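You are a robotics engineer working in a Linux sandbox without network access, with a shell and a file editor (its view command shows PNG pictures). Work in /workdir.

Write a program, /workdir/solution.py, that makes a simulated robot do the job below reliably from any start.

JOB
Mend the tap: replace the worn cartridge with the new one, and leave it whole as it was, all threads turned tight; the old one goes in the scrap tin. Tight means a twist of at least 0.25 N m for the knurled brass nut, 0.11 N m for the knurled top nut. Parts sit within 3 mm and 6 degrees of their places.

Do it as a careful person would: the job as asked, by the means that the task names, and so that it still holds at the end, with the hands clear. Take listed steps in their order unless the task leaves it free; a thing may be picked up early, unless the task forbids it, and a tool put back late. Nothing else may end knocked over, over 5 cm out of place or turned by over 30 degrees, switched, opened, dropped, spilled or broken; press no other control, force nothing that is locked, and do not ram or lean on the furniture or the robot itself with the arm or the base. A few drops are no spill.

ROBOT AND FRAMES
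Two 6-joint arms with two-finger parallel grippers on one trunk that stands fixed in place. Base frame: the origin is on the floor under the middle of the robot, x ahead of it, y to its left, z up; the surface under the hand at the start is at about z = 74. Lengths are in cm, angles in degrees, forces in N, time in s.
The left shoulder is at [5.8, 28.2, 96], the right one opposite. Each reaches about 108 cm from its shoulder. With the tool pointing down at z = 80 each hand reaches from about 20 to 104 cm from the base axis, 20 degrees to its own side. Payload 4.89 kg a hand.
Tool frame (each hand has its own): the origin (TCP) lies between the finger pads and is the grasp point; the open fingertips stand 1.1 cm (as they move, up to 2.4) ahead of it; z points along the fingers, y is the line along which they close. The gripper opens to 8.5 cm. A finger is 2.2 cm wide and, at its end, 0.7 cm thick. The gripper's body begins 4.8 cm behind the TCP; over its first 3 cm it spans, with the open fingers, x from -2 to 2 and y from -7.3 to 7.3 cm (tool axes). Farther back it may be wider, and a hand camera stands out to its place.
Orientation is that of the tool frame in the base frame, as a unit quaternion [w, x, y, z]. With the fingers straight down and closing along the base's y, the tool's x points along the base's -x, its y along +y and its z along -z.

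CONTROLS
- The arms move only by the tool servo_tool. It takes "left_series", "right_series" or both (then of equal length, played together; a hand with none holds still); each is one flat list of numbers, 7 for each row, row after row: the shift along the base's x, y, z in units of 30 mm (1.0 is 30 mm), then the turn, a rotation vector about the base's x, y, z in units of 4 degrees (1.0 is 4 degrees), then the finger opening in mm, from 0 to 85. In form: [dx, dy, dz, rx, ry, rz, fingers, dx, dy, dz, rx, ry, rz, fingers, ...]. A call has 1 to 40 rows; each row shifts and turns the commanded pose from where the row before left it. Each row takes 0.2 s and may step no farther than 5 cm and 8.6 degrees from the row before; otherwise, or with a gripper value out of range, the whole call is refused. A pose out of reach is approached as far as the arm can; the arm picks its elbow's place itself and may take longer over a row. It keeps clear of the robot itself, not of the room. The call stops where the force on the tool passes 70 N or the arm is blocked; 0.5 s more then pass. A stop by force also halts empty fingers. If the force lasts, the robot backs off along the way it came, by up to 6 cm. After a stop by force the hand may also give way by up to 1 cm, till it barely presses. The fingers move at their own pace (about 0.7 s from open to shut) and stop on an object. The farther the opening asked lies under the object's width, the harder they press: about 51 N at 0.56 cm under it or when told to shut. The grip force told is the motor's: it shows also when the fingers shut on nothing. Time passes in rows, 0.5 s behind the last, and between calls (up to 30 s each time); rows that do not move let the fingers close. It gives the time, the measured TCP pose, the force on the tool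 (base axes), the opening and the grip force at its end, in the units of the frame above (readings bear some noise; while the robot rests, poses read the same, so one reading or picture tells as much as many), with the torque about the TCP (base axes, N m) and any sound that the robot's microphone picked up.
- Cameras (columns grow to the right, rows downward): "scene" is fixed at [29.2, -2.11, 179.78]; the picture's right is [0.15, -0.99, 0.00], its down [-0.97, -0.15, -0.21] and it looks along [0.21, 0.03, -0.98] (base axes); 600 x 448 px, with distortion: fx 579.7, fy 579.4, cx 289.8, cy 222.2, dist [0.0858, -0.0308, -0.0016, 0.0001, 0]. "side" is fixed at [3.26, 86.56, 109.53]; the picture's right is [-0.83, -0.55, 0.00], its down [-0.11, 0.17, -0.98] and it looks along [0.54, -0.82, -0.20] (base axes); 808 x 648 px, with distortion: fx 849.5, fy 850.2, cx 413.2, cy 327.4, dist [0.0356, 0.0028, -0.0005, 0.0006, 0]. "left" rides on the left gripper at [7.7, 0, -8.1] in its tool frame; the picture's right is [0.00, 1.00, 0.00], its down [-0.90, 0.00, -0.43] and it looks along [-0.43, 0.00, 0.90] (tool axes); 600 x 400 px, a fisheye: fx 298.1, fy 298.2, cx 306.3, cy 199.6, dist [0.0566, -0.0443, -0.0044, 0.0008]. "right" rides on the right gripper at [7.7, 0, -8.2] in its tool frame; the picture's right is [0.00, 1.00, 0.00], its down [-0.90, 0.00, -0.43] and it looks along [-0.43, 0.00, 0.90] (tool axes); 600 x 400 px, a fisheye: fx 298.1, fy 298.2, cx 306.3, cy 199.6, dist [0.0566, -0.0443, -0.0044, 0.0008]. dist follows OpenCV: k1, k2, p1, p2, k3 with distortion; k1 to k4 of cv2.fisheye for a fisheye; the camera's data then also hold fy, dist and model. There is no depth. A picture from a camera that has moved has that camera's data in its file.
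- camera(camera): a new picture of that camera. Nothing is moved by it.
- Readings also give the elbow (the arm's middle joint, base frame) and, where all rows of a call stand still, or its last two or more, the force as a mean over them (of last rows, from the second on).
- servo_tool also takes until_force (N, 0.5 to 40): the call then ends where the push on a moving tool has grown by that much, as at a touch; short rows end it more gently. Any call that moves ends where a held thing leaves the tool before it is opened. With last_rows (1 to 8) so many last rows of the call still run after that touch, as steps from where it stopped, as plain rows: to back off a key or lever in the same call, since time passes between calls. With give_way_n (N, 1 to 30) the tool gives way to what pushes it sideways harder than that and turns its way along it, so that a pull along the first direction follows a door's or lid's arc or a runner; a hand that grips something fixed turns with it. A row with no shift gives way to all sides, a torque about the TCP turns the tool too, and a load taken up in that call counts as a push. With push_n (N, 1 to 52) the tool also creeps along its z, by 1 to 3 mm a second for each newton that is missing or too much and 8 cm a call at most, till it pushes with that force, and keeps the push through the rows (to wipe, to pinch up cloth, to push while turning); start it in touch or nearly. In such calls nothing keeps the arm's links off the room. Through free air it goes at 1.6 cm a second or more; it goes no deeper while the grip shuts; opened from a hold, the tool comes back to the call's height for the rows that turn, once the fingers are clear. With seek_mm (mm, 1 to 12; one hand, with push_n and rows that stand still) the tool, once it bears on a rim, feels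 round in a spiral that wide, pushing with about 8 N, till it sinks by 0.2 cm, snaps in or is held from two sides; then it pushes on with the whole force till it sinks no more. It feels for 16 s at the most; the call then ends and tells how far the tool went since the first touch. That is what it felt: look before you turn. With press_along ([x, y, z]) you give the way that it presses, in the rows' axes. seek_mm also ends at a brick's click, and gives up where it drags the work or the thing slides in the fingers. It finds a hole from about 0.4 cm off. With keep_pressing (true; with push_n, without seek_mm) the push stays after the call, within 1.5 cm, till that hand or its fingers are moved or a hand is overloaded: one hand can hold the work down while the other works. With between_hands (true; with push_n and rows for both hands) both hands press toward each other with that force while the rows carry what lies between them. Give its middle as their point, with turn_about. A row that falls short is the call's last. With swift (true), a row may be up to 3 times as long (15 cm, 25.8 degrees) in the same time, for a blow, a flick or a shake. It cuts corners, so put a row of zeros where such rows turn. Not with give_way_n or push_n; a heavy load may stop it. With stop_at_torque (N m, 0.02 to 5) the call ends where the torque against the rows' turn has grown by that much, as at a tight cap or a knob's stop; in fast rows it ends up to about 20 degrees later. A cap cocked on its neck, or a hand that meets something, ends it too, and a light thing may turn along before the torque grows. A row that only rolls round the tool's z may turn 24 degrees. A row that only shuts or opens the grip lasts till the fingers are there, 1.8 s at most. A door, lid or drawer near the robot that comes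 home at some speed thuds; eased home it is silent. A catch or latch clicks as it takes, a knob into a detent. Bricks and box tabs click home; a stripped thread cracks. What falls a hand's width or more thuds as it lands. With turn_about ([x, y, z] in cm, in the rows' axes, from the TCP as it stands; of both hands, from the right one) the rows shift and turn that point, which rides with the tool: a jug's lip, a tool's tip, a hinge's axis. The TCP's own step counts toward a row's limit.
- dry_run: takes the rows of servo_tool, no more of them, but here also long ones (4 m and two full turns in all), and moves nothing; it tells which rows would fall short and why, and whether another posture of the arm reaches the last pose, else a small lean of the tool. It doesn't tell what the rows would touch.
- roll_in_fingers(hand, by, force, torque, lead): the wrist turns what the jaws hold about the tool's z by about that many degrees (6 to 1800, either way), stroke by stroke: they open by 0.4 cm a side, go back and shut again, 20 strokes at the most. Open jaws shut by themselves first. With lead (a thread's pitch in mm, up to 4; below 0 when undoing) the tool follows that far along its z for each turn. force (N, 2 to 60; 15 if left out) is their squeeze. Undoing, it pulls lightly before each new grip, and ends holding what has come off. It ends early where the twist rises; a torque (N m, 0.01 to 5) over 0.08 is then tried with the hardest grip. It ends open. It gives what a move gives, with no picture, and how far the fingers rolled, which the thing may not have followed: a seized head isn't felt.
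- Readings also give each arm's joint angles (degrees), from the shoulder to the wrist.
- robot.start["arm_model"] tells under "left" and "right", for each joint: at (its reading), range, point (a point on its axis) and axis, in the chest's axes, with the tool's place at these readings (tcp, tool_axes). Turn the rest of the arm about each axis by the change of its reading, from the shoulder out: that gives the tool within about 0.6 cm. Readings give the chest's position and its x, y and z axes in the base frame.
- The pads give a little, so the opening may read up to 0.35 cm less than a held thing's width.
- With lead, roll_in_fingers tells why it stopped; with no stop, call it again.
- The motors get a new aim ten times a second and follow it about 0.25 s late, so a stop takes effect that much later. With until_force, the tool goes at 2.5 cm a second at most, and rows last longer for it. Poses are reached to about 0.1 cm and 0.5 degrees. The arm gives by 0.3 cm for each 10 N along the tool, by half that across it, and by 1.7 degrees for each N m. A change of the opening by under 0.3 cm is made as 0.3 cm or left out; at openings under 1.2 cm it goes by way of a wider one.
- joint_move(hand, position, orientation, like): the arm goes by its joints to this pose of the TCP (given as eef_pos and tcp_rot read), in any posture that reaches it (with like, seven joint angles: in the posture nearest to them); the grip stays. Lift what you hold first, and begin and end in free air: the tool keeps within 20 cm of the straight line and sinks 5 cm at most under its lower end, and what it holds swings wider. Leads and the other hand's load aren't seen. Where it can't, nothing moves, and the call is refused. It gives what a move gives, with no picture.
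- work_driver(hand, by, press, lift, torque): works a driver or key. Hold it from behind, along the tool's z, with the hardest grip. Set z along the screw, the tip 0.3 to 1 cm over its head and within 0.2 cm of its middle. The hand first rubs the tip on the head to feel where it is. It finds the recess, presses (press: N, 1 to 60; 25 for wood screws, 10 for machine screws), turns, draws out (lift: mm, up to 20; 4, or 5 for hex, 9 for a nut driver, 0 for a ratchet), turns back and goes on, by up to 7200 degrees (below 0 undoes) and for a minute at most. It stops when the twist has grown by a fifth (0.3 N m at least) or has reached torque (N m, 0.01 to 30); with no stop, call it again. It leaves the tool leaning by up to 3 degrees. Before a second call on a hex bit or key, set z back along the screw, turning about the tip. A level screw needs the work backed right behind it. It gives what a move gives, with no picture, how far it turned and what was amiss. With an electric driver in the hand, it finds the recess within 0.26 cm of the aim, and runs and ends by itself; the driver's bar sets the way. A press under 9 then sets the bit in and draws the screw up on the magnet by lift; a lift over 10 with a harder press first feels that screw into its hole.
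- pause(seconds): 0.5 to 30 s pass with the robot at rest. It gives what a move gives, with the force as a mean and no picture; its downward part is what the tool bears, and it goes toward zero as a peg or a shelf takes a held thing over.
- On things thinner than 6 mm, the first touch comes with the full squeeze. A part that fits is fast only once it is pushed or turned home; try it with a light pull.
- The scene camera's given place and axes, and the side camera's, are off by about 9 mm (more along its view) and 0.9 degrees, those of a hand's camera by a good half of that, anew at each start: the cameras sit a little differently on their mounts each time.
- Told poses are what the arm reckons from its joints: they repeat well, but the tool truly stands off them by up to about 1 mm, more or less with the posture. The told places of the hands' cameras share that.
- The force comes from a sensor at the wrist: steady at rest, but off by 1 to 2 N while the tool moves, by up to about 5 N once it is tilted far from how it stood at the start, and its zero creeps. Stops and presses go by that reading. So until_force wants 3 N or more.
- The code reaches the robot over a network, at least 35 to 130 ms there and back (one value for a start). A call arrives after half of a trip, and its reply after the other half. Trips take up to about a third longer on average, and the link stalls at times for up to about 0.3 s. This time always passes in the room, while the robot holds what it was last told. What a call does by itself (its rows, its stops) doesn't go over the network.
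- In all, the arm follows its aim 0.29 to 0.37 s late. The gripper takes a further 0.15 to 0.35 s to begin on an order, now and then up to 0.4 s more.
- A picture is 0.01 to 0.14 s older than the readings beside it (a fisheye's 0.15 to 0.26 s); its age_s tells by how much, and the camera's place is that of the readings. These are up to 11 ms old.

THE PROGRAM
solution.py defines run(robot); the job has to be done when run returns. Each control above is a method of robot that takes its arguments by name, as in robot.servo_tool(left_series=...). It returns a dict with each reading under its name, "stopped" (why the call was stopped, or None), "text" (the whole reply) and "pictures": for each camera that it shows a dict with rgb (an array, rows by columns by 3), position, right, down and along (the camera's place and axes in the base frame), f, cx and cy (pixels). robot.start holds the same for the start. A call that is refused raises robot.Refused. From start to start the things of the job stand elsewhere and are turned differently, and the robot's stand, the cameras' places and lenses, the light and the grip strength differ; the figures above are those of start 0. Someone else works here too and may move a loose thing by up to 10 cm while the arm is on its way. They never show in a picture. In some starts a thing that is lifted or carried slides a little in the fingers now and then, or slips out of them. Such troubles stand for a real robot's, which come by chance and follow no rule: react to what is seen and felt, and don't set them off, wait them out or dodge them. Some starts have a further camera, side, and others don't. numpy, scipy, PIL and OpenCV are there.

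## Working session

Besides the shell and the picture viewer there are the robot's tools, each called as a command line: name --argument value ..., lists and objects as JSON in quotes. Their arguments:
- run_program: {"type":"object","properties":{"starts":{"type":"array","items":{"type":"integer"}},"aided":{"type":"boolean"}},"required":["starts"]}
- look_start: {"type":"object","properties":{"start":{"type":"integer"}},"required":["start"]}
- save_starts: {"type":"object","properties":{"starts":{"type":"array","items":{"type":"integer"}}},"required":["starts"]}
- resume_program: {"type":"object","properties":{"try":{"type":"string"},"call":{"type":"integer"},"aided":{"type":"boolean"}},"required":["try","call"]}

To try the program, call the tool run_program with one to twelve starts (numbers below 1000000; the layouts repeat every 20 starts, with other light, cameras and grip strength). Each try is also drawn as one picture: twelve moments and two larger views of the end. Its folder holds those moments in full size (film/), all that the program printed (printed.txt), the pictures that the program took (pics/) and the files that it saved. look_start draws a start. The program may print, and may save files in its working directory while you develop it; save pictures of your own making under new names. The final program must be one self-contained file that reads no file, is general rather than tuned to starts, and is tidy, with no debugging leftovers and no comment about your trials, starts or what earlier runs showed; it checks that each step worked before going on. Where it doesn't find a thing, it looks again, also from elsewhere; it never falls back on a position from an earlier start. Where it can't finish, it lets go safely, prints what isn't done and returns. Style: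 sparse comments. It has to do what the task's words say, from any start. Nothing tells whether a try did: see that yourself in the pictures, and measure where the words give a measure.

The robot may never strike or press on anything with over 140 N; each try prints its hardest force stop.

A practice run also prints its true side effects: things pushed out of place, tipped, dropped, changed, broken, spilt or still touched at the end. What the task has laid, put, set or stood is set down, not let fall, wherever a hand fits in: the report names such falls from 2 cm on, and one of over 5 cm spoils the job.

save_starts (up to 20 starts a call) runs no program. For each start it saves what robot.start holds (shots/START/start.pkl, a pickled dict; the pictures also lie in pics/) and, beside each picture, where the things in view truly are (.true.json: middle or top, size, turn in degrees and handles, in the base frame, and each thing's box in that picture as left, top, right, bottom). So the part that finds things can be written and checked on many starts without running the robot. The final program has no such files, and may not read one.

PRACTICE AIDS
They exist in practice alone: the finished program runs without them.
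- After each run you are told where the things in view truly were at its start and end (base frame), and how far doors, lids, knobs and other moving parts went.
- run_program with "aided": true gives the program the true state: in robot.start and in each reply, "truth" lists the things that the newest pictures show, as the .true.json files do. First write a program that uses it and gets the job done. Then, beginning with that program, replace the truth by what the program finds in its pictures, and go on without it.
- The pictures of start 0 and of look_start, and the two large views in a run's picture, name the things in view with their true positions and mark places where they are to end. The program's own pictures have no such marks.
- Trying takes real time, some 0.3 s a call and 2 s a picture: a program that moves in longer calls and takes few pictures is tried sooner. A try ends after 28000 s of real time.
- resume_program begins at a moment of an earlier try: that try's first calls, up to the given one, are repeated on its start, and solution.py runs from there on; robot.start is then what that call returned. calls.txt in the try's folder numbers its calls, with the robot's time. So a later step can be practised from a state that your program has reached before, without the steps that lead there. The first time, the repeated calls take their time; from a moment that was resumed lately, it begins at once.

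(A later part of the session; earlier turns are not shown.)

```bash
cd /workdir && cat src/b2_fit.py src/c_arm.py
```

```text
class Place(namedtuple("Place", "at axes")):
    """Where a thing is: the middle of its underside, and its axes (lever, side, top) as columns."""

    def apply(self, points):
        return self.at + np.asarray(points) @ self.axes.T

    def carry(self, inner):
        return Place(self.apply(inner.at), self.axes @ inner.axes)

    def inverse(self):
        return Place(-self.at @ self.axes, self.axes.T)

    def nudged(self, shift, turn=(0, 0, 0), about=(0, 0, 0)):
        """Shifted, and turned by a rotation vector about one of its own points."""
        axes = Rotation.from_rotvec(np.radians(turn)).as_matrix() @ self.axes
        return Place(self.apply(about) + shift - axes @ about, axes)

    @property
    def turn(self):
        return bearing(self.axes[:, 0])

    @property
    def lean(self):
        return np.degrees(np.arccos(np.clip(self.axes[2, 2], -1, 1)))


def standing(xy, z, turn=0.0, lean=0.0):
    return Place(at_height(xy, z), attitude(turn, lean) * [-1, 1, -1])


def hand_frame(pose):
    return Place(pose[:3], attitude(*pose[3:]))


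def girth(part, z):
    """Outer radius of a part at some height above its underside."""
    radii, heights = np.transpose(part.profile)
    return np.interp(z, heights, radii)


@cache
def edges(part):
    """Pieces of edge: middle, run, the normals of the two faces that meet there, and whether it shows as a line."""
    profile = np.array(part.profile, float)
    slopes = np.diff(profile, axis=0)
    normals = slopes[:, ::-1] * [1, -1] / norm(slopes)[:, None]
    pieces = []

    def round_about(section, angles):
        return at_height(section[0] * heading(angles), section[1])

    for corner, before, after in zip(profile[1:-1], normals, normals[1:]):
        count = int(corner[0] * 14) + 4
        angles = np.arange(count) * 360 / count
        line = not 0.8 < before @ after < 0.999
        pieces.append([round_about(corner, angles), round_about((corner[0] * 2 * np.pi / count, 0), angles + 90),
                       round_about(before, angles), round_about(after, angles), np.full(count, line)])
    angles = np.arange(0, 360, 10.0)
    for start, slope, normal in zip(profile, slopes, normals):
        count = int(np.ceil(norm(slope) / 0.45)) * (normal[0] > 0.1)
        for share in (np.arange(count) + 0.5) / max(count, 1):
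            pieces.append([round_about(start + share * slope, angles), round_about(slope / count, angles),
                           round_about(normal, angles - 5), round_about(normal, angles + 5), np.zeros(36, bool)])
    if part is HANDLE:
        for z, up in zip(LEVER, (-1, 1)):
            lines = [((x, 0.88 * s, z), (0.45, 0, 0), (0, s, 0)) for x in np.arange(2.3, 8.3, 0.45) for s in (-1, 1)]
            lines += [((8.5, y, z), (0, 0.45, 0), (1, 0, 0)) for y in (-0.45, 0, 0.45)]
            pieces.append([*np.swapaxes(lines, 0, 1), np.tile([0, 0, up], (len(lines), 1)), np.ones(len(lines), bool)])
    return [np.concatenate(column) for column in zip(*pieces)]


def edge_map(shot, blur):
    """Per pixel: the direction of the edge there (as a doubled angle), of length near 1 on its crest."""
    image = np.log(shot.rgb.astype(np.float32) + 25)
    gx, gy = (ndimage.gaussian_filter(image, (blur, blur, 0), order) for order in ((0, 1, 0), (1, 0, 0)))
    field = np.stack([(gx * gx - gy * gy).mean(-1), (2 * gx * gy).mean(-1)], -1)
    strength = np.sqrt(norm(field)) + 1e-6
    crest = ndimage.maximum_filter(strength, int(2 * blur) * 2 + 1) + 0.02 / blur
    return field / (strength * crest)[..., None]


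class Outline:
    """The edges of a part that the given pictures can show while it stays near a place."""

    def __init__(self, part, place, shots, blur):
        middles, runs, first, second, lines = edges(part)
        self.views = []
        for shot in shots:
            sight = place.inverse().apply(shot.place) - middles
            front = np.stack([np.sum(sight * first, 1) > 0, np.sum(sight * second, 1) > 0])
            shown = np.where(lines, front.any(0), front[0] != front[1])
            way = middles + sight / norm(sight)[:, None] * np.array([0.3, 0.7, 1.2, 2, 3, 4.5])[:, None, None]
            shown &= np.all(norm(way[..., :2]) > girth(part, way[..., 2]) - 0.08, 0)
            pixels = shot.project(place.apply(middles[shown]))
            run = shot.project(place.apply(middles[shown] + 0.01 * runs[shown])) - pixels
            across = heading(2 * bearing(run.T) + 180) * norm(run)[:, None]
            self.views.append((shot, shot.edge_map(blur), middles[shown], across))
        self.length = sum(norm(view[3]).sum() for view in self.views) + 1e-9

    def score(self, place, shifts=((0, 0, 0),)):
        total = 0
        for shot, image, middles, across in self.views:
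            found = shot.sample(place.apply(middles) + np.array(shifts)[:, None], image)
            total = total + np.maximum(np.sum(found * across, -1), 0).sum(-1)
        return total / self.length


FREE = np.diag([1, 1, 1, 20, 20, 20.0])


def refine(part, shots, place, moves, blurs=(2.0, 1.0)):
    """Fit a part's edges to the pictures; each row of `moves` is a free [shift, turn]. Returns place and score."""
    moves, about = np.array(moves, float), middle(part)
    for blur in blurs:
        outline = Outline(part, place, shots, blur)

        def moved(amounts):
            return place.nudged(*np.split(amounts @ moves, 2), about)

        simplex = np.vstack([np.zeros(len(moves)), np.eye(len(moves)) * 0.06 * blur])
        fit = minimize(lambda amounts: -outline.score(moved(amounts))[0], simplex[0], method="Nelder-Mead",
                       options=dict(initial_simplex=simplex, xatol=0.005, fatol=1e-4))
        place = moved(fit.x)
    return place, -fit.fun


@cache
def shape(part):
    """Points all over the surface of a part."""
    profile = np.array(part.profile, float)
    sections = np.concatenate([np.linspace(a, b, int(norm(b - a) / 0.5) + 2)[1:] for a, b in zip(profile, profile[1:])])
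    rings = [at_height(r * heading(np.linspace(0, 360, 4 * int(r * 3.5) + 4, endpoint=False)), z) for r, z in sections]
    lever = [(x, y, z) for x in np.arange(2, 8.6, 0.5) for y in (-0.88, 0, 0.88) for z in LEVER]
    return np.concatenate(rings + [lever] * (part is HANDLE))


def middle(part):
    return np.array([2.5 if part is HANDLE else 0, 0, min(part.height / 2, 3.3)])


def resting(part, spot, turn=0.0, lean=0.0):
    """The place of a part that lies with its middle over a spot."""
    axes = standing(spot, 0, turn, lean).axes
    return Place(at_height(spot[:2] - (axes @ middle(part))[:2], spot[2] - (shape(part) @ axes[2]).min()), axes)


def scan(part, shots, place, shifts, blur=2.0):
    """The best of the given shifts of a place, and its score."""
    shifts = np.reshape(shifts, (-1, 3))
    scores = Outline(part, place, shots, blur).score(place, shifts)
    return place.nudged(shifts[scores.argmax()]), scores.max()


def follow(part, shots, place, half=1.0, blurs=(2.0, 1.0)):
    """Exact place of a part that lies about where it is thought to, and a score."""
    place, _ = scan(part, shots, place, at_height(grid((0, 0), half, 0.2), 0.0), blurs[0])
    turns = part is HANDLE or 20 < place.lean < 160
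    return refine(part, shots, place, FREE[[0, 1, 5][:2 + turns]], blurs)


def locate(part, shots, spot, half, step, blurs=(2.0, 1.0)):
    """Place of a part that has come to rest near a spot in any way, and a score."""
    if part is HANDLE:
        ways = [(turn, lean) for lean in (0, 180) for turn in range(0, 360, 8)]
    else:
        ways = [(0, 0)] + [(0, 180)] * (part is not RING and part.height < 5)
        ways += [(turn, 90) for turn in range(0, 180 if part is RING else 360, 8 if part.height > 5 else 15)]
    shifts = at_height(grid((0, 0), half, step), 0.0)
    rough = sorted((scan(part, shots, resting(part, spot, *way), shifts, blurs[0]) for way in ways), key=lambda r: -r[1])
    return max((refine(part, shots, place, FREE, blurs) for place, _ in rough[:4]), key=lambda r: r[1])


def locate_perched(part, shots, tap):
    """Place of a part that lies about level somewhere on top of the tap, and a score."""
    shifts = at_height(grid((0, 0), 2.4 if part is TOP_NUT else 1.0, 0.2), 0.0)
    turns = range(0, 360, 8) if part is HANDLE else [180]
    rough = [scan(part, shots, standing(tap, tap[2] + z, turn), shifts)
             for z in np.arange(part.seat, min(part.seat + 4.5, 14), 0.3) for turn in turns]
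    return refine(part, shots, max(rough, key=lambda r: r[1])[0], FREE)


def changes(before, after, points):
    """How much the look of each place differs between two rounds of pictures from the same poses."""
    total = count = 0
    for pair in zip(before, after):
        seen = np.all([shot.sample(points, np.ones(shot.rgb.shape[:2])) > 0.99 for shot in pair], 0)
        old, new = (np.log(shot.sample(points, cv2.GaussianBlur(shot.rgb, (0, 0), 1.0)) + 25) for shot in pair)
        new -= np.median((new - old)[seen], 0)
        beyond = new - np.clip(new, ndimage.minimum_filter(old, (3, 3, 1)), ndimage.maximum_filter(old, (3, 3, 1)))
        total = total + seen * np.clip((np.ptp(beyond, axis=-1) + 0.4 * np.abs(beyond).mean(-1) - 0.04) / 0.2, 0, 1)
        count = count + seen
    return total / np.maximum(count, 1.5)


class Arm:
    """One arm: its commanded pose, its moves and its shape."""

    def __init__(self, robot, side):
        self.robot, self.side, self.reply = robot, side, robot.start
        self.inward = 1.0 if side == "right" else -1.0
        self.base = np.array(robot.start["chest position"]) + robot.start["arm_model"][side]["point"][0]
        self.mount, self.loaded = np.zeros(6), False
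        self.pose = np.zeros(5)
        self.pose = self.measured()
        self.opening = min(self.gap, 8.5)

    def read(self, name):
        return np.array(self.reply[f"{self.side}_{name}"], float)

    @property
    def gap(self):
        return float(self.read("finger_gap"))

    @property
    def force(self):
        return self.read("mean force" if f"{self.side}_mean force" in self.reply else "ft_force")

    @property
    def axes(self):
        w, x, y, z = self.read("tcp_rot")
        return Rotation.from_quat([x, y, z, w]).as_matrix()

    def measured(self):
        axes = self.axes
        yaw = self.pose[3] + wrap(bearing(axes[:, 1]) - 90 - self.pose[3])
        return np.array([*self.read("eef_pos"), yaw, np.degrees(np.arctan2(-axes[2, 0], -axes[2, 2]))])

    def row(self, shift=(0, 0, 0), turn=(0, 0, 0)):
        return [*(np.array(shift) / 3), *(np.array(turn) / 4), 10 * self.opening]

    def rows_to(self, goal, step=3.0, turn_step=8.0):
        start, change = self.pose, np.array(goal, float) - self.pose
        if norm(change[:3]) > 1e-6 or abs(change[4]) > 1e-6:
            turn_step = min(turn_step, 8.0)
        count = int(np.ceil(max(norm(change[:3]) / step, norm(change[3:]) / turn_step) - 1e-6))
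        turns = [attitude(*(start + change * i / max(count, 1))[3:]) for i in range(count + 1)]
        self.pose = start + change
        return [self.row(change[:3] / count, Rotation.from_matrix(b @ a.T).as_rotvec(degrees=True))
                for a, b in zip(turns, turns[1:])]

    def send(self, rows, **options):
        """Play rows; returns why they were stopped, if they were."""
        for i in range(0, len(rows), 40):
            series = [float(value) for row in rows[i:i + 40] for value in row]
            self.reply = self.robot.servo_tool(**{f"{self.side}_series": series}, **options)
            stopped = self.reply["stopped"]
            if stopped:
                now = self.measured()
                self.pose = np.where(np.abs(now - self.pose) > [0.2, 0.2, 0, 1, 1], now, self.pose)
                return stopped
        return None

    def move(self, *goals, step=3.0, turn_step=22.0, rest=0, **options):
        rows = []
        for goal in goals:
            leg = self.rows_to(goal, step, turn_step)
            rows += [self.row()] * bool(rows and leg) + leg
        stopped = self.send(rows + [self.row()] * rest, **options)
        if stopped and "left the tool" in stopped:
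            if self.loaded:
                raise Setback("it slipped out of the fingers")
            return self.move(goals[-1], step=step, turn_step=turn_step, rest=rest, **options)
        return stopped

    def at(self, z=None, yaw=None):
        pose = self.pose.copy()
        pose[2:4] = pose[2] if z is None else z, pose[3] if yaw is None else yaw
        return pose

    def trim(self):
        """Take out what the hand stands off its commanded pose."""
        for _ in range(2):
            shift = self.pose[:3] - self.read("eef_pos")
            turn = Rotation.from_matrix(attitude(*self.pose[3:]) @ self.axes.T).as_rotvec(degrees=True)
            if norm(shift) < 0.07 and norm(turn) < 0.6:
                return
            if norm(shift) > 1.5 or norm(turn) > 6:
                raise Setback("the hand did not get where it was sent")
            self.send([self.row(0.7 * shift, 0.7 * turn), self.row()])

    def fingers(self, opening):
        self.opening = float(np.clip(opening, 0, 8.5))
        self.send([self.row()])

    def look(self):
        return Shot(self.robot.camera(camera=self.side)["pictures"][self.side], self.mount)

    def joints(self, pose):
        """Centres of shoulder, elbow and wrist joints, or None where the pose is out of easy reach."""
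        along = attitude(*pose[3:])[:, 2]
        wrist = pose[:3] - 24.2 * along
        span = norm((wrist - self.base)[:2])
        if span < 30:
            return None
        pan = bearing(wrist - self.base) - self.inward * np.degrees(np.arcsin(13.4 / span))
        out, side = at_height(heading(pan), 0.0), at_height(heading(pan + 90), 0.0)
        bend = np.cross(along, side)
        middle = wrist - 10 * bend / norm(bend)
        first = middle - 12.7 * self.inward * side
        shoulder = self.base + 0.7 * self.inward * side
        reach = norm(first - shoulder)
        if not 30 < reach < 80.6 or abs(pose[3] - pan) > 168:
            return None
        line = (first - shoulder) / reach
        run = (42.5 ** 2 - 39.2 ** 2 + reach ** 2) / (2 * reach)
        return shoulder, shoulder + run * line + np.sqrt(42.5 ** 2 - run ** 2) * np.cross(line, side), first, middle, wrist

    def spheres(self, pose, opening, load=()):
        """Spheres [x, y, z, radius] that cover hand, load and forearm; None where out of reach."""
        joints = self.joints(pose)
        if joints is None:
            return None
        _, elbow, first, middle, wrist = joints
        half, tip = opening / 2, fingertips(opening)
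        finger = [(x, half + 0.35, tip - z, 0.5) for x in (-0.7, 0.7) for z in (0.45, 1.3, 2.2, 3.1)]
        finger += [(0, half + 0.9, tip - 4.6, 1.4), (0, half + 1.6, tip - 6.3, 1.6), (0, 4.2 + 0.3 * half, -6.2, 1.8)]
        hand = finger + [(x, -y, z, r) for x, y, z, r in finger]
        hand += [(x, y, -z, 2.4) for x in (-2.7, 2.2) for y in (-2, 2) for z in (10.2, 13)]
        hand += [(0, 0, -z, 4.2) for z in (9.3, 15, 18, 21)] + [(8.0, 0, -9.0, 2.2), (5.5, 0, -11, 1.5), *load]
        hand = np.array(hand)
        hand[:, :3] = pose[:3] + hand[:, :3] @ attitude(*pose[3:]).T
        links = np.concatenate([np.linspace(wrist, middle + 0.3 * (middle - wrist), 4), np.linspace(middle, first, 3),
                                np.linspace(first, elbow, 9)])
        return np.concatenate([hand, at_radius(links, 5.2)])


def at_radius(points, radius):
    return np.column_stack([points, np.full(len(points), radius)])


def fingertips(opening):
    """How far the fingertips stand ahead of the grasp point."""
    return float(np.interp(opening, [0, 2.4, 4.1, 5.4, 7.0, 8.5], [2.4, 2.33, 2.2, 2.0, 1.65, 1.1]))
```

```bash
cd /workdir && cat src/d_bench.py src/z_dev.py
```

```text
def prism(distance, size, low, high, lid=True):
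    """Points on the side and top of an upright prism, given by the signed distance to its outline."""
    points = grid((0, 0), size, 0.35).reshape(-1, 2)
    depth = distance(points)
    rim = points[(depth <= 0.05) & (depth > -0.3)]
    layers = [at_height(rim, z) for z in np.linspace(low, high, int((high - low) / 0.6) + 2)]
    return np.concatenate(layers + [at_height(points[depth <= -0.3][::2], high)] * lid)


def cylinder(radius, low, high):
    return prism(lambda p: norm(p) - radius, radius + 0.4, low, high)


def block(centre, half, low, high):
    return prism(lambda p: box_distance(p, half), max(half) + 0.4, low, high) + [*centre, 0]


def shifted(pose, shift):
    return pose + [*shift, 0, 0]


def raised(pose, by):
    return shifted(pose, (0, 0, by))


def grip_pose(part, place, yaw, tilt=0.0):
    """The hand's pose for taking an upright part from above."""
    pads = place.apply([0, 0, part.hold - 1.6 + 0.012 * abs(tilt)])
    return np.array([*(pads - 1.6 * attitude(yaw, tilt)[:, 2]), yaw, tilt])


def finger_drop(tilt):
    """How far a finger reaches below the middle of its tip."""
    return 1.1 * abs(np.sin(np.radians(tilt)))


def pinch_pose(part, place, yaw, tilt, final_tilt):
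    """The hand's pose that covers most of a part's wall, with the fingers off the table at both tilts."""
    axes = attitude(yaw, tilt)
    wall = place.apply(at_height(np.zeros((12, 2)), np.linspace(0.05, {DOME: 2.0}.get(part, min(part.height, 3.3)), 12)))
    centre = wall.mean(0)
    wall, body = (wall - centre) @ axes, (place.apply(shape(part)) - centre) @ axes
    tips = np.insert(grid((0, 0), 2.0, 0.1).reshape(-1, 2), 1, 0, axis=1)

    def sunk(angle):
        up = attitude(0, angle)[2]
        return np.maximum((body @ up).min() + 0.18 - tips @ up + finger_drop(angle), 0)

    cover = np.mean((np.abs(wall[:, 0] - tips[:, :1]) < 0.95) & (wall[:, 2] < tips[:, 2:] - 0.15), 1)
    best = tips[np.argmax(cover - 20 * sunk(tilt) - 1.5 * sunk(final_tilt) - 0.1 * norm(tips - [0, 0, 1]))]
    return np.array([*(centre + axes @ (best - [0, 0, fingertips(thickness(part))])), yaw, tilt])


def thickness(part):
    return max(part.width, 2 * girth(part, 0.5))


class Grasp:
    """A part in the fingers: the hand's pose when it took it, the width held and the way out."""

    def __init__(self, part, place, pose, width=None):
        self.part, self.pose, self.width = part, pose, width or part.width
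        self.inside = hand_frame(pose).inverse().carry(place)
        self.opening = self.width + 1.8
        self.load = at_radius(self.inside.apply(shape(part)[::3]), 0.1)
        self.way = [(0, 0, HOVER)]

    def place_at(self, pose):
        return hand_frame(pose).carry(self.inside)

    def pose_over(self, spot, yaw, tilt):
        """The hand's pose in which the part, or else a finger, comes down on a spot."""
        place = self.place_at(np.array([0, 0, 0, yaw, tilt]))
        finger = -fingertips(self.width) * np.cos(np.radians(tilt)) - finger_drop(tilt)
        lowest = min(place.apply(shape(self.part))[:, 2].min(), finger)
        return np.array([*(spot[:2] - place.apply(middle(self.part))[:2]), spot[2] - lowest, yaw, tilt])


class Bench:
    """What stands where: point clouds to keep clear of, and the bare wood."""

    def __init__(self, tap):
        self.tap = np.array(tap, float)
        self.clouds, self.places, self.trees = {}, {}, {}
        self.points = grid(self.tap + [0, 4, 0], 42, 0.5)
        self.bare = np.zeros(self.points.shape[:2], bool)
        self.put("tap", standing(tap, tap[2]), np.concatenate([
            cylinder(2.7, 0, 7.85), cylinder(2.1, 7.85, 8.8), block((-6.2, 0), (3.8, 1.25), 3, 7.0),
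            block((0, 0), (4.5, 4.5), 0.7, 0.9), block((0, 0), (1.1, 6.8), 0.4, 0.5)]))
        for part in (*STACK, WORN):
            self.put(part, self.seat(part))

    @property
    def table(self):
        return self.tap[2]

    def seat(self, part):
        return standing(self.tap, self.table + part.seat, 180)

    def on_tap(self, thing):
        place = self.places.get(thing)
        return place is not None and norm((place.at - self.tap)[:2]) < 3 and (thing == "tap" or place.at[2] > self.table + 4)

    def in_tin(self, points):
        return "tin" in self.places and np.all(tin_distance(self.places["tin"].inverse().apply(points)[..., :2]) < 0.3)

    def put(self, thing, place, points=None):
        self.places[thing] = place
        self.clouds[thing] = place.apply(shape(thing) if points is None else points)
        self.trees.clear()

    def remove(self, thing):
        self.clouds.pop(thing, None)
        self.trees.clear()
        return self.places.pop(thing, None)

    def put_leaflet(self, centre, angle):
        rise, across = np.meshgrid(np.linspace(0, 1, 44), np.linspace(-21, 21, 50))
        panels = [np.stack([foot + (0.45 - foot) * rise, across, 28.7 * rise], -1).reshape(-1, 3) for foot in (-7.5, 7.25)]
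        self.put("leaflet", standing(centre, self.table, angle), np.concatenate(panels))

    def put_wall(self, centre, angle):
        run, rise = np.meshgrid(np.arange(0, 60, 1.0), np.arange(0, 55, 1.0))
        faces = [np.stack([0 * run - 12, run - 22, rise], -1), np.stack([run / 2 - 12, 0 * run - 22, rise], -1)]
        self.put("wall", standing(centre, self.table, angle), np.concatenate(faces).reshape(-1, 3))

    def put_tin(self, centre, angle):
        self.put("tin", standing(centre, self.table, angle), prism(tin_distance, 6, 0.4, 2.8, lid=False))

    def clearance(self, spheres, ignore=()):
        if spheres is None:
            return -9.0
        if ignore not in self.trees:
            clouds = [cloud for thing, cloud in self.clouds.items() if thing not in ignore]
            self.trees[ignore] = cKDTree(np.concatenate(clouds + [np.zeros((1, 3))]))
        distance = self.trees[ignore].query(spheres[:, :3], distance_upper_bound=9)[0]
        large = spheres[spheres[:, 3] > 1]
        return float(min(np.min(distance - spheres[:, 3]), 1.0 + np.min(large[:, 2] - large[:, 3]) - self.table, 3.0))

    def cells(self, points):
        cells = np.round((np.asarray(points)[..., :2] - self.points[0, 0]) / 0.5).astype(int)
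        return tuple(np.clip(cells, 0, len(self.points) - 1).T)

    def covered(self, things):
        covered = np.zeros_like(self.bare)
        for thing in things:
            footprint = np.zeros_like(covered)
            footprint[self.cells(self.clouds[thing])] = True
            covered |= ndimage.binary_fill_holes(footprint | ndimage.binary_closing(footprint, np.ones((3, 3))))
        return covered

    def room(self):
        """For each place, the distance to the nearest thing or edge."""
        return 0.5 * ndimage.distance_transform_edt(self.bare & ~self.covered(self.clouds))

    def free_spots(self, radius):
        """Free places for a part, those near the tap and away from the table's edge first."""
        room = self.room()
        edge = self.points[np.argmax(self.bare.mean(1) > 0.25), 0, 0]
        cost = norm(self.points - self.tap[:2]) + 2.0 * np.maximum(edge + 10 - self.points[..., 0], 0)
        cost += 2.5 * np.maximum(radius + 4.5 - room, 0)
        good = ((room > radius + 1.6) & (self.points[..., 0] > edge + radius + 2.5))[::3, ::3]
        return at_height(self.points[::3, ::3][good][np.argsort(cost[::3, ::3][good])], self.table)

    def tin_spots(self):
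        return self.places["tin"].apply(at_height(sorted(grid((0, 0), 2.7, 0.9).reshape(-1, 2), key=norm), TIN_FLOOR))


# ---------------- development hooks ----------------
import pickle, sys, traceback, time as _time
np.set_printoptions(suppress=True, precision=2, linewidth=250)
_log = None; _S = dict(n=0, truth={}, clock=0, tag='')
def note(*a):
    global _log
    if _log is None: _log = open('log.txt', 'w')
    print('[%6.1f]' % _S['clock'], *[('%.2f' % x if isinstance(x, float) else x) for x in a], file=_log, flush=True)
def _look(self):
    r = self.robot.camera(camera=self.side); P = dict(r['pictures'][self.side])
    f = sys._getframe(1); who = f.f_code.co_name
    part = f.f_locals.get('part') or f.f_back.f_locals.get('part'); tag = '%03d_%s%s' % (_S['n'], _S['tag'] or who, '_' + part.name.split()[0] if isinstance(part, Part) else ''); _S['n'] += 1; _S['tag'] = ''
    rgb = P.pop('rgb'); P.update(png=cv2.imencode('.png', rgb)[1], truth=r.get('truth'), pose=self.measured(), mount=self.mount, gap=self.gap, side=self.side, clock=_S['clock'])
    pickle.dump(P, open(tag + '.pk', 'wb'))
    ch = []
    for t in r.get('truth') or []:
        if 'centre' in t and 'yaw' in t and not any(w in t['name'] for w in ('mailer', 'lamp')):
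            v = (*t['centre'], t['yaw'], t.get('tilt'))
            if _S['truth'].get(t['name']) != v: _S['truth'][t['name']] = v; ch.append('%s%s' % (t['name'].replace('knurled ', '').replace('chrome ', ''), v))
    note('  pic', tag, self.measured(), *ch)
    return Shot(r['pictures'][self.side], self.mount)
Arm.look = _look
_send = Arm.send
def _send2(self, rows, **o):
    try: return _send(self, rows, **o)
    finally:
        _S['clock'] = self.reply.get('clock', 0); st = self.reply.get('stopped'); h = [l for l in self.reply.get('text', '').split('\n') if 'heard' in l]
        if (st and 'as much as was asked' not in st) or h: note('  !!', (st or '')[:110], h, self.measured(), self.gap, self.force)
Arm.send = _send2
def _snap(self, what, part):
    _S['tag'] = what; return self.arm.look()
Worker.snap = _snap
```

```bash
cd /workdir && cat src/e_job.py
```

```text
class Worker:
    """The arm at the bench: getting about, looking, and moving loose parts."""

    def __init__(self, robot):
        self.robot = robot
        self.arms = [Arm(robot, side) for side in ("right", "left")]
        self.arm, self.bench, self.grasp, self.first_views = self.arms[0], None, None, []

    # ---- getting about ----

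    def margin(self, pose, opening=None, load=None, ignore=()):
        if opening is None:
            opening = self.grasp.width if self.grasp else self.arm.opening
        if load is None:
            load = self.grasp.load if self.grasp else ()
        return self.bench.clearance(self.arm.spheres(pose, opening, load), ignore)

    def sweep(self, path, enough, **options):
        """Least clearance along a path; the search ends once it is under `enough`."""
        poses = [path[0]]
        for a, b in zip(path, path[1:]):
            poses += list(np.linspace(a, b, int(max(norm(b[:3] - a[:3]) / 1.2, norm(b[3:] - a[3:]) / 8)) + 2)[1:])
        least = 3.0
        for pose in poses[::4] + poses:
            least = min(least, self.margin(pose, **options))
            if least < enough:
                break
        return least

    def route(self, goal):
        start = self.arm.pose
        aside = np.array([*heading(bearing(goal - start) + 90), 0, 0, 0])
        paths = [[start, goal]]
        for rise in (0, 2, 4, 7, 10, 14, 19, 25):
            up, over = (raised(p, max(start[2], goal[2]) + rise - p[2]) for p in (start, goal))
            for bow in (0, 6, -6, 12, -12, 20, -20):
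                between = (up + over) / 2 + bow * aside
                for via in (between, between * [1, 1, 1, 1, 0])[:1 + bool(between[4])]:
                    paths += [[start, *a, via, *b, goal] for a in ([], [up]) for b in ([], [over])]
        paths.sort(key=lambda path: norm(np.diff(path, axis=0)[:, :3] * [1, 1, 1.5]).sum())
        ends = min(self.margin(start), self.margin(goal))
        for margin in np.minimum((1.6, 0.6), ends - 0.15):
            for path in paths:
                if self.sweep(path, margin) >= margin:
                    return path[1:]
        raise Setback("there is no free way for the hand")

    def go(self, goal, trim=False):
        if self.margin(goal) < 0.1:
            raise Setback("the hand has no room where it should go")
        if self.arm.move(*self.route(goal), step=2.5 if self.grasp else 3.0, rest=2):
            raise Setback("the hand met something on its way")
        if trim:
            self.arm.trim()
        self.check_grip()

    def within_reach(self, pose):
        """The pose, drawn toward the shoulder and tilted outward until the arm reaches it."""
        pose = np.array(pose, float)
        for _ in range(40):
            if self.arm.joints(pose) is not None:
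                break
            pose += [*(-0.7 * heading(bearing(pose[:2] - self.arm.base[:2]))), 0, 0, 1.5]
        return pose

    def back_off(self):
        """Get the empty hand out of a tight spot, the way that leaves it most room."""
        arm = self.arm
        if self.margin(arm.pose) < 2.0 or arm.pose[2] < self.bench.table + HOVER:
            ways = [np.array([0, 0, HOVER]), -HOVER * attitude(*arm.pose[3:])[:, 2]]
            room = [np.mean([self.margin(shifted(arm.pose, way * share)) for share in (0.3, 0.6, 1)]) for way in ways]
            arm.move(shifted(arm.pose, ways[np.argmax(room)]), step=1.0)

    # ---- looking ----

    def find_tap(self):
        table = 74.0
        for arm in self.arms:
            arm.move(arm.at(z=table + 42))
        for x, y, tilt in ((46, 16, 20), (50, 24, 35), (42, 14, 0), (55, 14, 25)):
            for arm in self.arms:
                arm.move([x, -y * arm.inward, table + 42, 0, tilt], rest=2)
            shots = [arm.look() for arm in self.arms] + [Shot(self.robot.camera(camera="scene")["pictures"]["scene"])]
            found = [find_badge(shot, (72, 0), 40, table + TAP_HEIGHT) for shot in shots]
            found = [centre for centre, score in found if score > 0.025]
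            for a, b in combinations(found, 2):
                if norm(a - b) < 4.5:
                    return at_height((a + b) / 2, table)
        raise Failed("the tap is not to be seen")

    def overview(self, poses):
        self.arm.opening = 6.0
        shots = []
        for pose in poses:
            if self.bench:
                self.go(pose)
            else:
                self.arm.move(pose, rest=2)
            shots.append(self.arm.look())
        return shots

    def map_bench(self, shots):
        bench = self.bench
        wood = bare_map(shots, bench.points, bench.table) > -0.5
        bench.bare = ndimage.binary_opening(ndimage.binary_closing(wood, np.ones((2, 2))))
        for finder, put, least in ((find_leaflet, bench.put_leaflet, 0.25), (find_wall, bench.put_wall, 0.15),
                                   (find_tin, bench.put_tin, 0.5)):
            centre, angle, score = finder(shots, bench.tap)
            note(finder.__name__, centre, angle, score)  # DEV
            if score > least:
                put(centre, angle)
            elif finder is find_tin:
                bench.remove("tin")

    def set_up(self, tap, shots):
        self.bench = Bench(tap)
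        self.map_bench(shots)
        centre, score = find_cartridge(shots, tap)
        if score > 0.08:
            self.bench.put(NEW, follow(NEW, shots, standing(centre, tap[2]), 1.6, (1.2, 0.8))[0])

    def survey(self):
        tap = self.find_tap()
        spans = [norm(tap[:2] - arm.base[:2]) for arm in self.arms]
        if spans[0] > 87.3 and spans[1] < spans[0]:
            self.arms.reverse()
        self.arm, idle = self.arms
        idle.move([32, -48 * idle.inward, tap[2] + 42, 0, 0])
        self.view_poses = [self.within_reach([*(tap + offset), yaw, 5]) for *offset, yaw in VIEWS]
        shots = self.first_views = self.overview(self.view_poses)
        badges = [measure_badge(shot, tap, 4, tap[2] + TAP_HEIGHT) for shot in shots]
        tap[:2] = np.mean([b for b in badges if b is not None] or [tap[:2]], 0)
        self.set_up(tap, shots)

        close = []
        for dx, dy, dz, yaw in ((0, -9, 27, 0), (0, 0, 22.5, 60), (0, 0, 22.5, 120), (0, 0, 18.5, 120), (-3, -4, 20.5, 90),
                                (-2, -3, 19, 15), (0, 0, 18.5, 15), (0, 0, 21, 45)):
            pose = self.within_reach([*(tap + [dx, dy, dz]), yaw, 0])
            if self.margin(pose) > 0.8:
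                self.go(pose)
                close.append(self.arm.look())
        for touched in (False, True):
            solved = calibrate(shots + close, tap, tap[2] + TAP_HEIGHT)
            if solved is None:
                raise Setback("the top nut cannot be measured")
            self.arm.mount, tap[:2] = solved
            self.set_up(tap, shots)
            if not touched:
                tap[2] += self.feel(TAP_HEIGHT, 0.0)

    def refresh(self, parts):
        """Look the bench over, and find again each of the parts that is not where it was."""
        bench = self.bench
        shots = self.overview(self.view_poses[:3])
        self.map_bench(shots)
        last = {}
        for part in parts:
            if part not in bench.places:
                last[part] = None
            elif not bench.on_tap(part):
                score = follow(part, shots, bench.places[part], 0.4, (1.0,))[1]
                note("still", part.name, score)  # DEV
                if score < 0.27:
                    last[part] = bench.remove(part)
        for part, place in last.items():
            bench.put(part, self.search(part, shots, place))

    def close_looks(self, spot):
        """Pictures of a spot from up to four sides."""
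        self.arm.opening = 6.0
        shots = []
        for side in (-90, 0, 90, 165):
            poses = [np.array([*(spot - distance * attitude(side + turn, tilt)[:, 2]), side + turn, tilt])
                     for distance in (9, 13, 18, 24) for tilt in (20, 0, -20) for turn in (0, 30, -30)]
            pose = next((pose for pose in poses if self.margin(pose) > 1.6), None)
            if pose is not None:
                self.go(pose)
                shots.append(self.arm.look())
        return shots

    def inspect(self, part, place):
        """Exact place of a part that lies near the given one, or None."""
        spot = at_height(place.apply(middle(part)), self.bench.table)
        shots = self.close_looks(spot + [0, 0, 1.5])
        spot[2] += TIN_FLOOR * self.bench.in_tin(spot)
        place, score = locate(part, shots, spot, 1.8, 0.2) if shots else (None, 0)
        note("inspect", part.name, spot, place and (place.at, place.axes[:, 2], place.turn), score)  # DEV
        if score < SEEN:
            return None
        return resting(part, at_height(place.apply(middle(part)), spot[2]), place.turn) if place.lean < 6 else place

    def suspects(self, part, shots):
        """Places where something new lies that could be the part, the likeliest first."""
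        bench = self.bench
        points = grid(bench.points.mean((0, 1)), 42, 0.25)
        change = changes(self.first_views, shots, at_height(points, bench.table + 1.0))
        known = bench.covered(thing for thing in bench.clouds if thing not in ("tap", "tin"))
        change *= ~ndimage.binary_dilation(known)[bench.cells(points)].T
        change = ring_mean(change, 0.25, 0, thickness(part) / 2)
        found = []
        for _ in range(6):
            centre, strength = peak(change, points)
            if strength > 0.08:
                change[norm(points - centre) < 3.5] = 0
                found.append(locate(part, shots, at_height(centre, bench.table), 2.4, 0.3, (1.2,)))
                note("suspect", part.name, centre, strength, found[-1][0].at, found[-1][0].lean, found[-1][1])  # DEV
        return [place for place, score in sorted(found, key=lambda f: -f[1])[:2] if score > 0.2]

    def search(self, part, shots, last):
        bench = self.bench
        for views in (3, len(VIEWS)):
            shots += self.overview(self.view_poses[len(shots):views])
            for rough in self.suspects(part, shots) + [last] * (last is not None):
                place = self.inspect(part, rough)
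                if place is not None:
                    return place
            if last is None and views == 3:
                close = self.close_looks(bench.tap + [0, 0, max(part.seat, 9) + 2.5])
                place, score = locate_perched(part, close, bench.tap) if close else (None, 0)
                note("perched", part.name, place and (place.at, place.lean, place.turn), score)  # DEV
                if score > SEEN:
                    return place
        raise Setback(f"the {part.name} is not to be seen")

    # ---- gripping ----

    def check_grip(self):
        if self.grasp and abs(self.arm.gap - self.grasp.width) > 0.35:
            raise Setback(f"the {self.grasp.part.name} is not in the fingers as it should be")

    def grip(self, grasp, squeeze=0.7):
        self.arm.fingers(grasp.width - (0.45 if grasp.part is RING else squeeze))
        self.grasp, self.arm.loaded = grasp, True
        self.check_grip()

    def release(self, by=1.8):
        width = self.grasp.width
        self.grasp, self.arm.loaded = None, False
        self.arm.fingers(width + by)

    def close_in(self, *poses):
        """Bring the open hand round a part; nothing may be in its way."""
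        if self.arm.move(*poses, step=0.5, until_force=7) and norm(self.arm.pose[:3] - poses[-1][:3]) > 0.25:
            raise Setback("the fingers met something on the way to a part")

    def lower(self, z, force=4.0, above=1.5, below=0.5, step=0.3):
        """Lower the hand till it bears; returns how far above z that was."""
        arm = self.arm
        if arm.pose[2] < z + above + 0.1 or not arm.move(arm.at(z=z + above), step=0.5, until_force=max(force, 6)):
            arm.move(arm.at(z=z - below), step=step, until_force=force)
        return arm.read("eef_pos")[2] - z

    def feel(self, height, opening):
        """Touch the top of the tap with the fingertips; returns how far it stands above the given height."""
        arm, z = self.arm, self.bench.table + height + fingertips(opening)
        if norm(arm.pose[:2] - self.bench.tap[:2]) > 0.5 or abs(arm.opening - opening) > 0.1:
            arm.opening = opening
            self.go(self.over_tap(self.tap_yaw(opening, arm.pose[3])), trim=True)
        return self.lower(z, above=1.0, below=1.2, step=0.15)

    # ---- room at the tap ----

    def over_tap(self, yaw):
        return np.array([*self.bench.tap[:2], self.bench.table + TAP_HOVER, yaw, 0])

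    def tap_room(self, opening, yaw):
        stack = tuple(thing for thing in self.bench.places if self.bench.on_tap(thing))
        return self.sweep([raised(self.over_tap(yaw), -8), self.over_tap(yaw)], 0, opening=opening, load=(), ignore=stack)

    def tap_yaw(self, opening, wish, choices=YAWS):
        rooms = [self.tap_room(opening, yaw) for yaw in choices]
        best = np.argmax(np.minimum(rooms, 1.5) - np.abs(np.array(choices) - wish) / 90)
        if rooms[best] < 0.2:
            raise Setback("the hand has no room at the tap")
        return choices[best]

    def stroke_range(self, opening):
        """Lowest and highest yaw of a turning stroke that stays clear of everything."""
        rooms = np.minimum([self.tap_room(opening, yaw) for yaw in YAWS], 1.2)
        options = [(rooms[i:i + n + 1].min(), YAWS[i], YAWS[i + n]) for n in (8, 6, 4) for i in range(len(YAWS) - n)]
        room, low, high = max(options, key=lambda o: o[0] + (o[2] - o[1]) / 100 - abs(o[1] + o[2] - 120) / 2000)
        if room < 0.2:
            raise Setback("the hand has no room to turn at the tap")
        return low, high

    # ---- loose parts ----

    def access(self, grasp, ways):
        """Give a grasp the first of the ways out that is free; returns the room on it."""
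        ignore = (grasp.part,)
        if self.margin(grasp.pose, grasp.opening, (), ignore) > 0.3:
            touching = self.margin(grasp.pose, grasp.width, grasp.load, ignore)
            for grasp.way in ways:
                path = [grasp.pose] + [shifted(grasp.pose, shift) for shift in grasp.way]
                room = self.sweep(path, 0.3, opening=grasp.opening, load=(), ignore=ignore)
                least = min(0.3, touching - 0.15)
                if room > 0.3 and self.sweep(path, least, opening=grasp.width, load=grasp.load, ignore=ignore) >= least:
                    return room
        return 0.0

    def plain_grasp(self, part, place, yaws=YAWS):
        """The best way of taking a standing part from straight above, or None."""
        if part is HANDLE:
            yaws = wrap(place.turn + 180) + np.arange(-45, 46, 15)
        grasps = [Grasp(part, place, grip_pose(part, place, yaw)) for yaw in yaws]
        rooms = [self.access(grasp, [grasp.way]) for grasp in grasps]
        merits = [min(room, 1.5) - abs(yaw - 30) / 120 if room else -9 for room, yaw in zip(rooms, yaws)]
< truncated lines 310-356 >
...p.opening
        self.go(path[-1], trim=True)
        self.close_in(*path[-2::-1], grasp.pose)
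        self.grip(grasp)
        self.bench.remove(grasp.part)
        self.snap("gripped", grasp.part)  # DEV
        arm.move(*path, step=1.2)
        self.check_grip()

    def set_down(self, pose):
        arm, grasp = self.arm, self.grasp
        self.go(raised(pose, 3.5))
        self.snap("carried", grasp.part)  # DEV
        miss = self.lower(pose[2], below=0.8)
        note("set down", grasp.part.name, pose, miss)  # DEV
        if miss > 1.2 + 3 * (grasp.part is HANDLE):
            arm.move(raised(pose, HOVER))
            self.bench.put(f"something at {pose[:2].round()}", standing(pose, self.bench.table), cylinder(3, 0, 3))
            raise Setback(f"something is in the way of the {grasp.part.name}")
        self.release()
        self.bench.put(grasp.part, grasp.place_at(pose))
        arm.move(raised(pose, HOVER), step=1.5)

    def park(self, in_tin=False):
        """Set down what the hand holds, the way up that it was taken."""
        pose = self.parking(self.grasp, self.grasp.pose[4], self.arm.pose[3], in_tin)
        if pose is None and in_tin:
            return self.park()
        if pose is None:
            raise Setback(f"there is no free place for the {self.grasp.part.name}")
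        self.set_down(pose)

    def rearrange(self, part, turn=0.0, in_tin=False):
        """Move a loose part to a better place, tipping it toward upright on the way."""
        place = self.inspect(part, self.bench.places[part])
        if place is None:
            raise Setback(f"the {part.name} is not where it was")
        self.bench.put(part, place)
        goals = [0] if place.lean < 45 else [0, 90] if place.lean < 135 else [180] if part is HANDLE else [90, 180]
        for goal in goals:
            for grasp, tilt in self.odd_grasps(part, place, goal)[:4]:
                pose = self.parking(grasp, tilt, grasp.pose[3] + turn, in_tin)
                if pose is not None:
                    note("rearrange", part.name, goal, grasp.pose, grasp.way, pose)  # DEV
                    self.pick(grasp)
                    self.set_down(pose)
                    return
        if not in_tin:
            raise Setback(f"the hand cannot get at the {part.name}")
        self.rearrange(part)

    def take(self, part, yaws=YAWS):
        """Pick up a standing part from straight above, after a last look; False if there is no room for that."""
        known = self.bench.places[part]
        grasp = self.plain_grasp(part, known, yaws)
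        if grasp is None:
            return False
        self.arm.opening = grasp.opening
        self.go(raised(grasp.pose, HOVER))
        place, score = follow(part, [self.arm.look()], known, 1.6)
        note("see", part.name, place.at, place.turn, score)  # DEV
        if score < SEEN:
            self.bench.remove(part)
            raise Setback(f"the {part.name} is not where it was")
        self.bench.put(part, place)
        if norm(place.at - known.at) > 0.6:
            raise Setback(f"the {part.name} has shifted")
        self.pick(Grasp(part, place, grip_pose(part, place, grasp.pose[3] + wrap(place.turn - known.turn))))
        return True


class Job(Worker):
    """The steps of the repair."""

    # ---- threads ----

    def twist(self, count=1):
        readings = [self.arm.read("wrist_torque")[2]]
        for _ in range(count - 1):
            self.arm.send([self.arm.row()])
            readings.append(self.arm.read("wrist_torque")[2])
        return float(np.mean(readings))

    def new_stroke(self, z, yaw):
        """Let go of a nut, turn the hand back and grip again; returns the torque sensor's zero."""
        arm, grasp = self.arm, self.grasp
        self.release(1.0)
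        arm.move(arm.at(yaw=yaw), arm.at(z=z, yaw=yaw))
        arm.trim()
        zero = self.twist()
        self.grip(grasp)
        return zero

    def comes_free(self):
        arm = self.arm
        start, before = arm.pose.copy(), arm.read("eef_pos")[2]
        arm.move(arm.at(z=before + 0.4), rest=1)
        if arm.read("eef_pos")[2] > before + 0.25:
            return True
        arm.move(start)
        return False

    def unscrew(self, part, low, high):
        arm, base = self.arm, self.arm.pose[2]
        for turned in np.arange(high - low, 2200, high - low):
            if arm.move(arm.at(yaw=high)):
                break
            self.check_grip()
            if turned >= 700 and self.comes_free():
                return
            self.new_stroke(base + part.pitch * min(turned / 360, 3), low)
        raise Setback(f"the {part.name} does not come off")

    def tighten(self, part, low, high):
        """Run a nut down its thread, the last part in short steps, till the wrist feels that it is tight."""
        arm, base = self.arm, self.arm.pose[2]
        zeros, turned, twist, slow = [self.twist(2)], 0.0, 0.0, False
        arm.move(arm.at(z=base - 0.12))
        while turned < 1500:
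            before = arm.pose[3]
            if slow or turned > 1030:
                arm.move(arm.at(yaw=before - (3 if twist > 0.3 * part.twist else 6)), rest=1)
            else:
                goal = arm.at(yaw=max(low, before - (1040 - turned)))
                slow = bool(arm.move(goal, turn_step=16, rest=1, stop_at_torque=max(0.8 * part.twist, 0.2)))
            turned += before - arm.pose[3]
            twist = self.twist() - np.median(zeros[-5:])
            note("twist", part.name, turned, twist, arm.force, float(arm.read("grip_force")), slow)  # DEV
            if twist > part.twist and self.twist(3) - np.median(zeros[-5:]) > 0.9 * part.twist:
                return
            if slow and abs(twist) < 0.2 * part.twist:
                slow = False
            if arm.pose[3] < low + 3:
                zeros.append(self.new_stroke(base - part.pitch * min(turned / 360, 3), high))
        raise Setback(f"the {part.name} does not tighten")

    # ---- taking apart ----

    def pull_off(self, part):
        arm, bench = self.arm, self.bench
        place = bench.places[part]
        arm.opening = part.width + 1.8
        screwed = part.pitch and norm(place.at[:2] - bench.tap[:2]) < 0.4
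        if screwed:
            yaw, high = self.stroke_range(arm.opening)
        else:
            yaw = self.tap_yaw(arm.opening, 15, wrap(place.turn + 180) + np.arange(-45, 46, 15) if part is HANDLE else YAWS)
        grasp = Grasp(part, place, grip_pose(part, place, yaw))
        hover = raised(grasp.pose, max(bench.table + TAP_HOVER - grasp.pose[2], 3.0) + (part.height > 5))
        self.go(hover, trim=True)
        self.close_in(grasp.pose)
        self.grip(grasp)
        if screwed:
            self.unscrew(part, yaw, high)
        self.snap("gripped", part)  # DEV
        arm.move(arm.at(z=arm.pose[2] + 1.8), step=0.3)
        note("pulled", part.name, arm.force, arm.gap)  # DEV
        self.check_grip()
        bench.remove(part)
        arm.move(arm.at(z=hover[2]), step=1.2)
        self.check_grip()

    def take_off(self, part):
        if self.bench.on_tap(part):
            self.pull_off(part)
            self.park()

    def scrap(self, part):
        bench = self.bench
        for _ in range(4):
            if "tin" not in bench.places:
                raise Setback("the scrap tin is not to be seen")
            if bench.on_tap(part):
                self.pull_off(part)
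                self.park(in_tin=True)
            elif bench.in_tin(bench.clouds[part]):
                return
            else:
                self.rearrange(part, in_tin=True)
            self.refresh([part])
        raise Setback("the worn cartridge is not in the scrap tin")

    # ---- putting together ----

    def read_lug(self):
        """Look straight down on the new cartridge, and note which way its lug points; False if that fails."""
        arm, bench = self.arm, self.bench
        arm.opening = 4.2
        centre = bench.places[NEW].at[:2]
        poses = [np.array([*(centre + 7.4 * heading(yaw)), bench.table + height, yaw, 0])
                 for height in (12.5, 15, 18.5) for yaw in sorted(YAWS[::2], key=lambda yaw: abs(yaw - 30))]
        for pose in [pose for pose in poses if self.margin(pose) > 1.3][:3]:
            self.go(pose)
            shot = arm.look()
            place, score = follow(NEW, [shot], bench.places[NEW], 1.0)
            found = find_lug(shot, place.at, bench.table + SHOULDER)
            note("lug", place.at, score, found)  # DEV
            if found:
                bench.put(NEW, standing(found[0], bench.table, found[1]))
                return True
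        return False

    def fetch(self, part):
        """Take a part so that it can go on the tap the right way round."""
        bench = self.bench
        self.take_off(part)
        for _ in range(5):
            yaws, turn = YAWS, 0.0
            if part is NEW:
                yaws = []
                if self.plain_grasp(NEW, bench.places[NEW]) and self.read_lug():
                    turn = wrap(180 - bench.places[NEW].turn)
                    yaws = [wrap(yaw - turn) for yaw in YAWS if self.tap_room(4.2, yaw) > 1.0]
            if self.take(part, yaws):
                return
            self.rearrange(part, turn)
        raise Setback(f"the {part.name} cannot be taken the right way round")

    def has_slid(self):
        grasp, pose = self.grasp, self.arm.measured()
        shots, place, axes = [self.arm.look()], grasp.place_at(pose), attitude(*pose[3:])
        rough, _ = scan(grasp.part, shots, place, np.arange(-0.6, 1.5, 0.1)[:, None] * axes[:, 2])
        seen, score = refine(grasp.part, shots, rough, [[*axes[:, 2], 0, 0, 0]])
        note("slide", grasp.part.name, (seen.at - place.at) @ axes[:, 2], score)  # DEV
        return norm(seen.at - place.at) > 0.3 or score < 0.2

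    def ease_on(self, z):
        """Lower the held part to a height, trying round about where it catches on an edge."""
        arm, aim = self.arm, self.arm.pose.copy()
        tries = [(0, 0, 0)] + [(*(radius * heading(angle)), turn) for radius, first in ((0.12, 0), (0.22, 30))
                               for angle, turn in zip(first + np.array([0, 180, 60, 240, 120, 300]), (0, 0, 3, -3, -3, 3))]
        for dx, dy, turn in tries:
            if dx or dy:
                arm.move(raised(arm.pose, 0.5))
                arm.move([aim[0] + dx, aim[1] + dy, arm.pose[2], aim[3] + turn, 0], rest=1)
                arm.trim()
            miss = self.lower(z, 6.0, above=0.8, below=0.4)
            note("ease", self.grasp.part.name, dx, dy, turn, miss)  # DEV
            self.check_grip()
            if miss < 0.32:
                arm.pose[:2] = aim[:2]
                return
        arm.move(arm.at(z=aim[2]), step=1.2)
        raise Setback(f"the {self.grasp.part.name} does not go on")

    def press_home(self, part, face, opening, clear):
        """Push a part down with the fingertips on one of its faces; returns how far it still stands proud."""
        arm, z = self.arm, self.bench.table + part.seat + face + fingertips(opening)
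        self.release(1.0)
        arm.move(arm.at(z=z + clear))
        arm.fingers(opening)
        arm.trim()
        for step in (0.25, 0.5):
            arm.move(arm.at(z=z - 3.2), step=step, until_force=38)
            arm.move(arm.at(z=arm.read("eef_pos")[2] + 0.9))
            proud = self.feel(part.seat + face, opening)
            note("proud", part.name, proud)  # DEV
            if proud < 0.12:
                break
        return proud

    def put_on(self, part):
        arm, bench = self.arm, self.bench
        self.fetch(part)
        if part.pitch:
            low, yaw = self.stroke_range(self.grasp.opening)
        elif part in (HANDLE, NEW):
            yaw = wrap(arm.pose[3] + 180 - self.grasp.place_at(arm.pose).turn)
        else:
            yaw = self.tap_yaw(self.grasp.opening, arm.pose[3])
        self.go(raised(self.over_tap(yaw), part is NEW), trim=True)
        if self.has_slid() and self.setbacks < 4:
            raise Setback(f"the {part.name} has slid in the fingers")
        home = bench.table + part.seat + part.hold
        self.ease_on(home + (3.2 if part is NEW else 3 * part.pitch))
        bench.put(part, bench.seat(part))
        if part is NEW:
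            self.lower(home, 28, below=0.6)
            proud = self.press_home(part, NECK_TOP, 1.6, 3.5)
        elif part is DOME:
            proud = self.press_home(part, part.height, 2.9, 1.2)
        elif part.pitch:
            self.tighten(part, low, yaw)
            self.release()
            arm.move(arm.at(z=arm.pose[2] + 3))
            opening = 0.0 if part is TOP_NUT else 2.9
            arm.fingers(opening)
            proud = self.feel(part.seat + part.height, opening)
        else:
            proud = 0.0
            self.release()
        note("fitted", part.name, proud)  # DEV
        arm.move(arm.at(z=bench.table + TAP_HOVER))
        self.snap("after", part)  # DEV
        if proud > 0.25:
            bench.put(part, bench.seat(part).nudged((0, 0, proud)))
            raise Setback(f"the {part.name} does not sit home")

    # ---- the whole job ----

    def recover(self):
        """Set down what is still held, and get the hand clear."""
        arm, grasp = self.arm, self.grasp
        if grasp and (abs(arm.gap - grasp.width) > 0.35 or grasp.part in self.bench.places):
            self.release(1.0)
        if self.grasp:
            self.park()
        if self.bench:
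            self.back_off()

    def attempt(self, step, *parts):
        for self.setbacks in range(7):
            try:
                if self.setbacks:
                    self.recover()
                if parts:
                    self.refresh([part for part in (NEW, *STACK) if part in self.bench.places or part in parts or part is NEW])
                return step(*parts)
            except Setback as setback:
                print(f"trying again: {setback}")
                note("SETBACK", setback)  # DEV
        raise Failed("too many setbacks")

    def steps(self):
        return ([("look the bench over", self.survey)]
                + [(f"take off the {part.name}", self.take_off, part) for part in STACK]
                + [("put the worn cartridge in the scrap tin", self.scrap, WORN)]
                + [(f"fit the {part.name}", self.put_on, part) for part in (NEW, *reversed(STACK))]
                + [("check the scrap tin", self.scrap, WORN)])


def run(robot):
    job = Job(robot)
    steps = job.steps()
    try:
        while steps:
            note("STEP", steps[0][0])  # DEV
            job.attempt(*steps[0][1:])
            steps.pop(0)
        print("The tap is mended.")
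    except (Failed, robot.Refused) as trouble:
        note("FAILED", trouble)  # DEV
        print(f"Stopped: {trouble}. Not done: {'; '.join(step[0] for step in steps)}.")
        with suppress(Setback, robot.Refused):
            job.recover()
```

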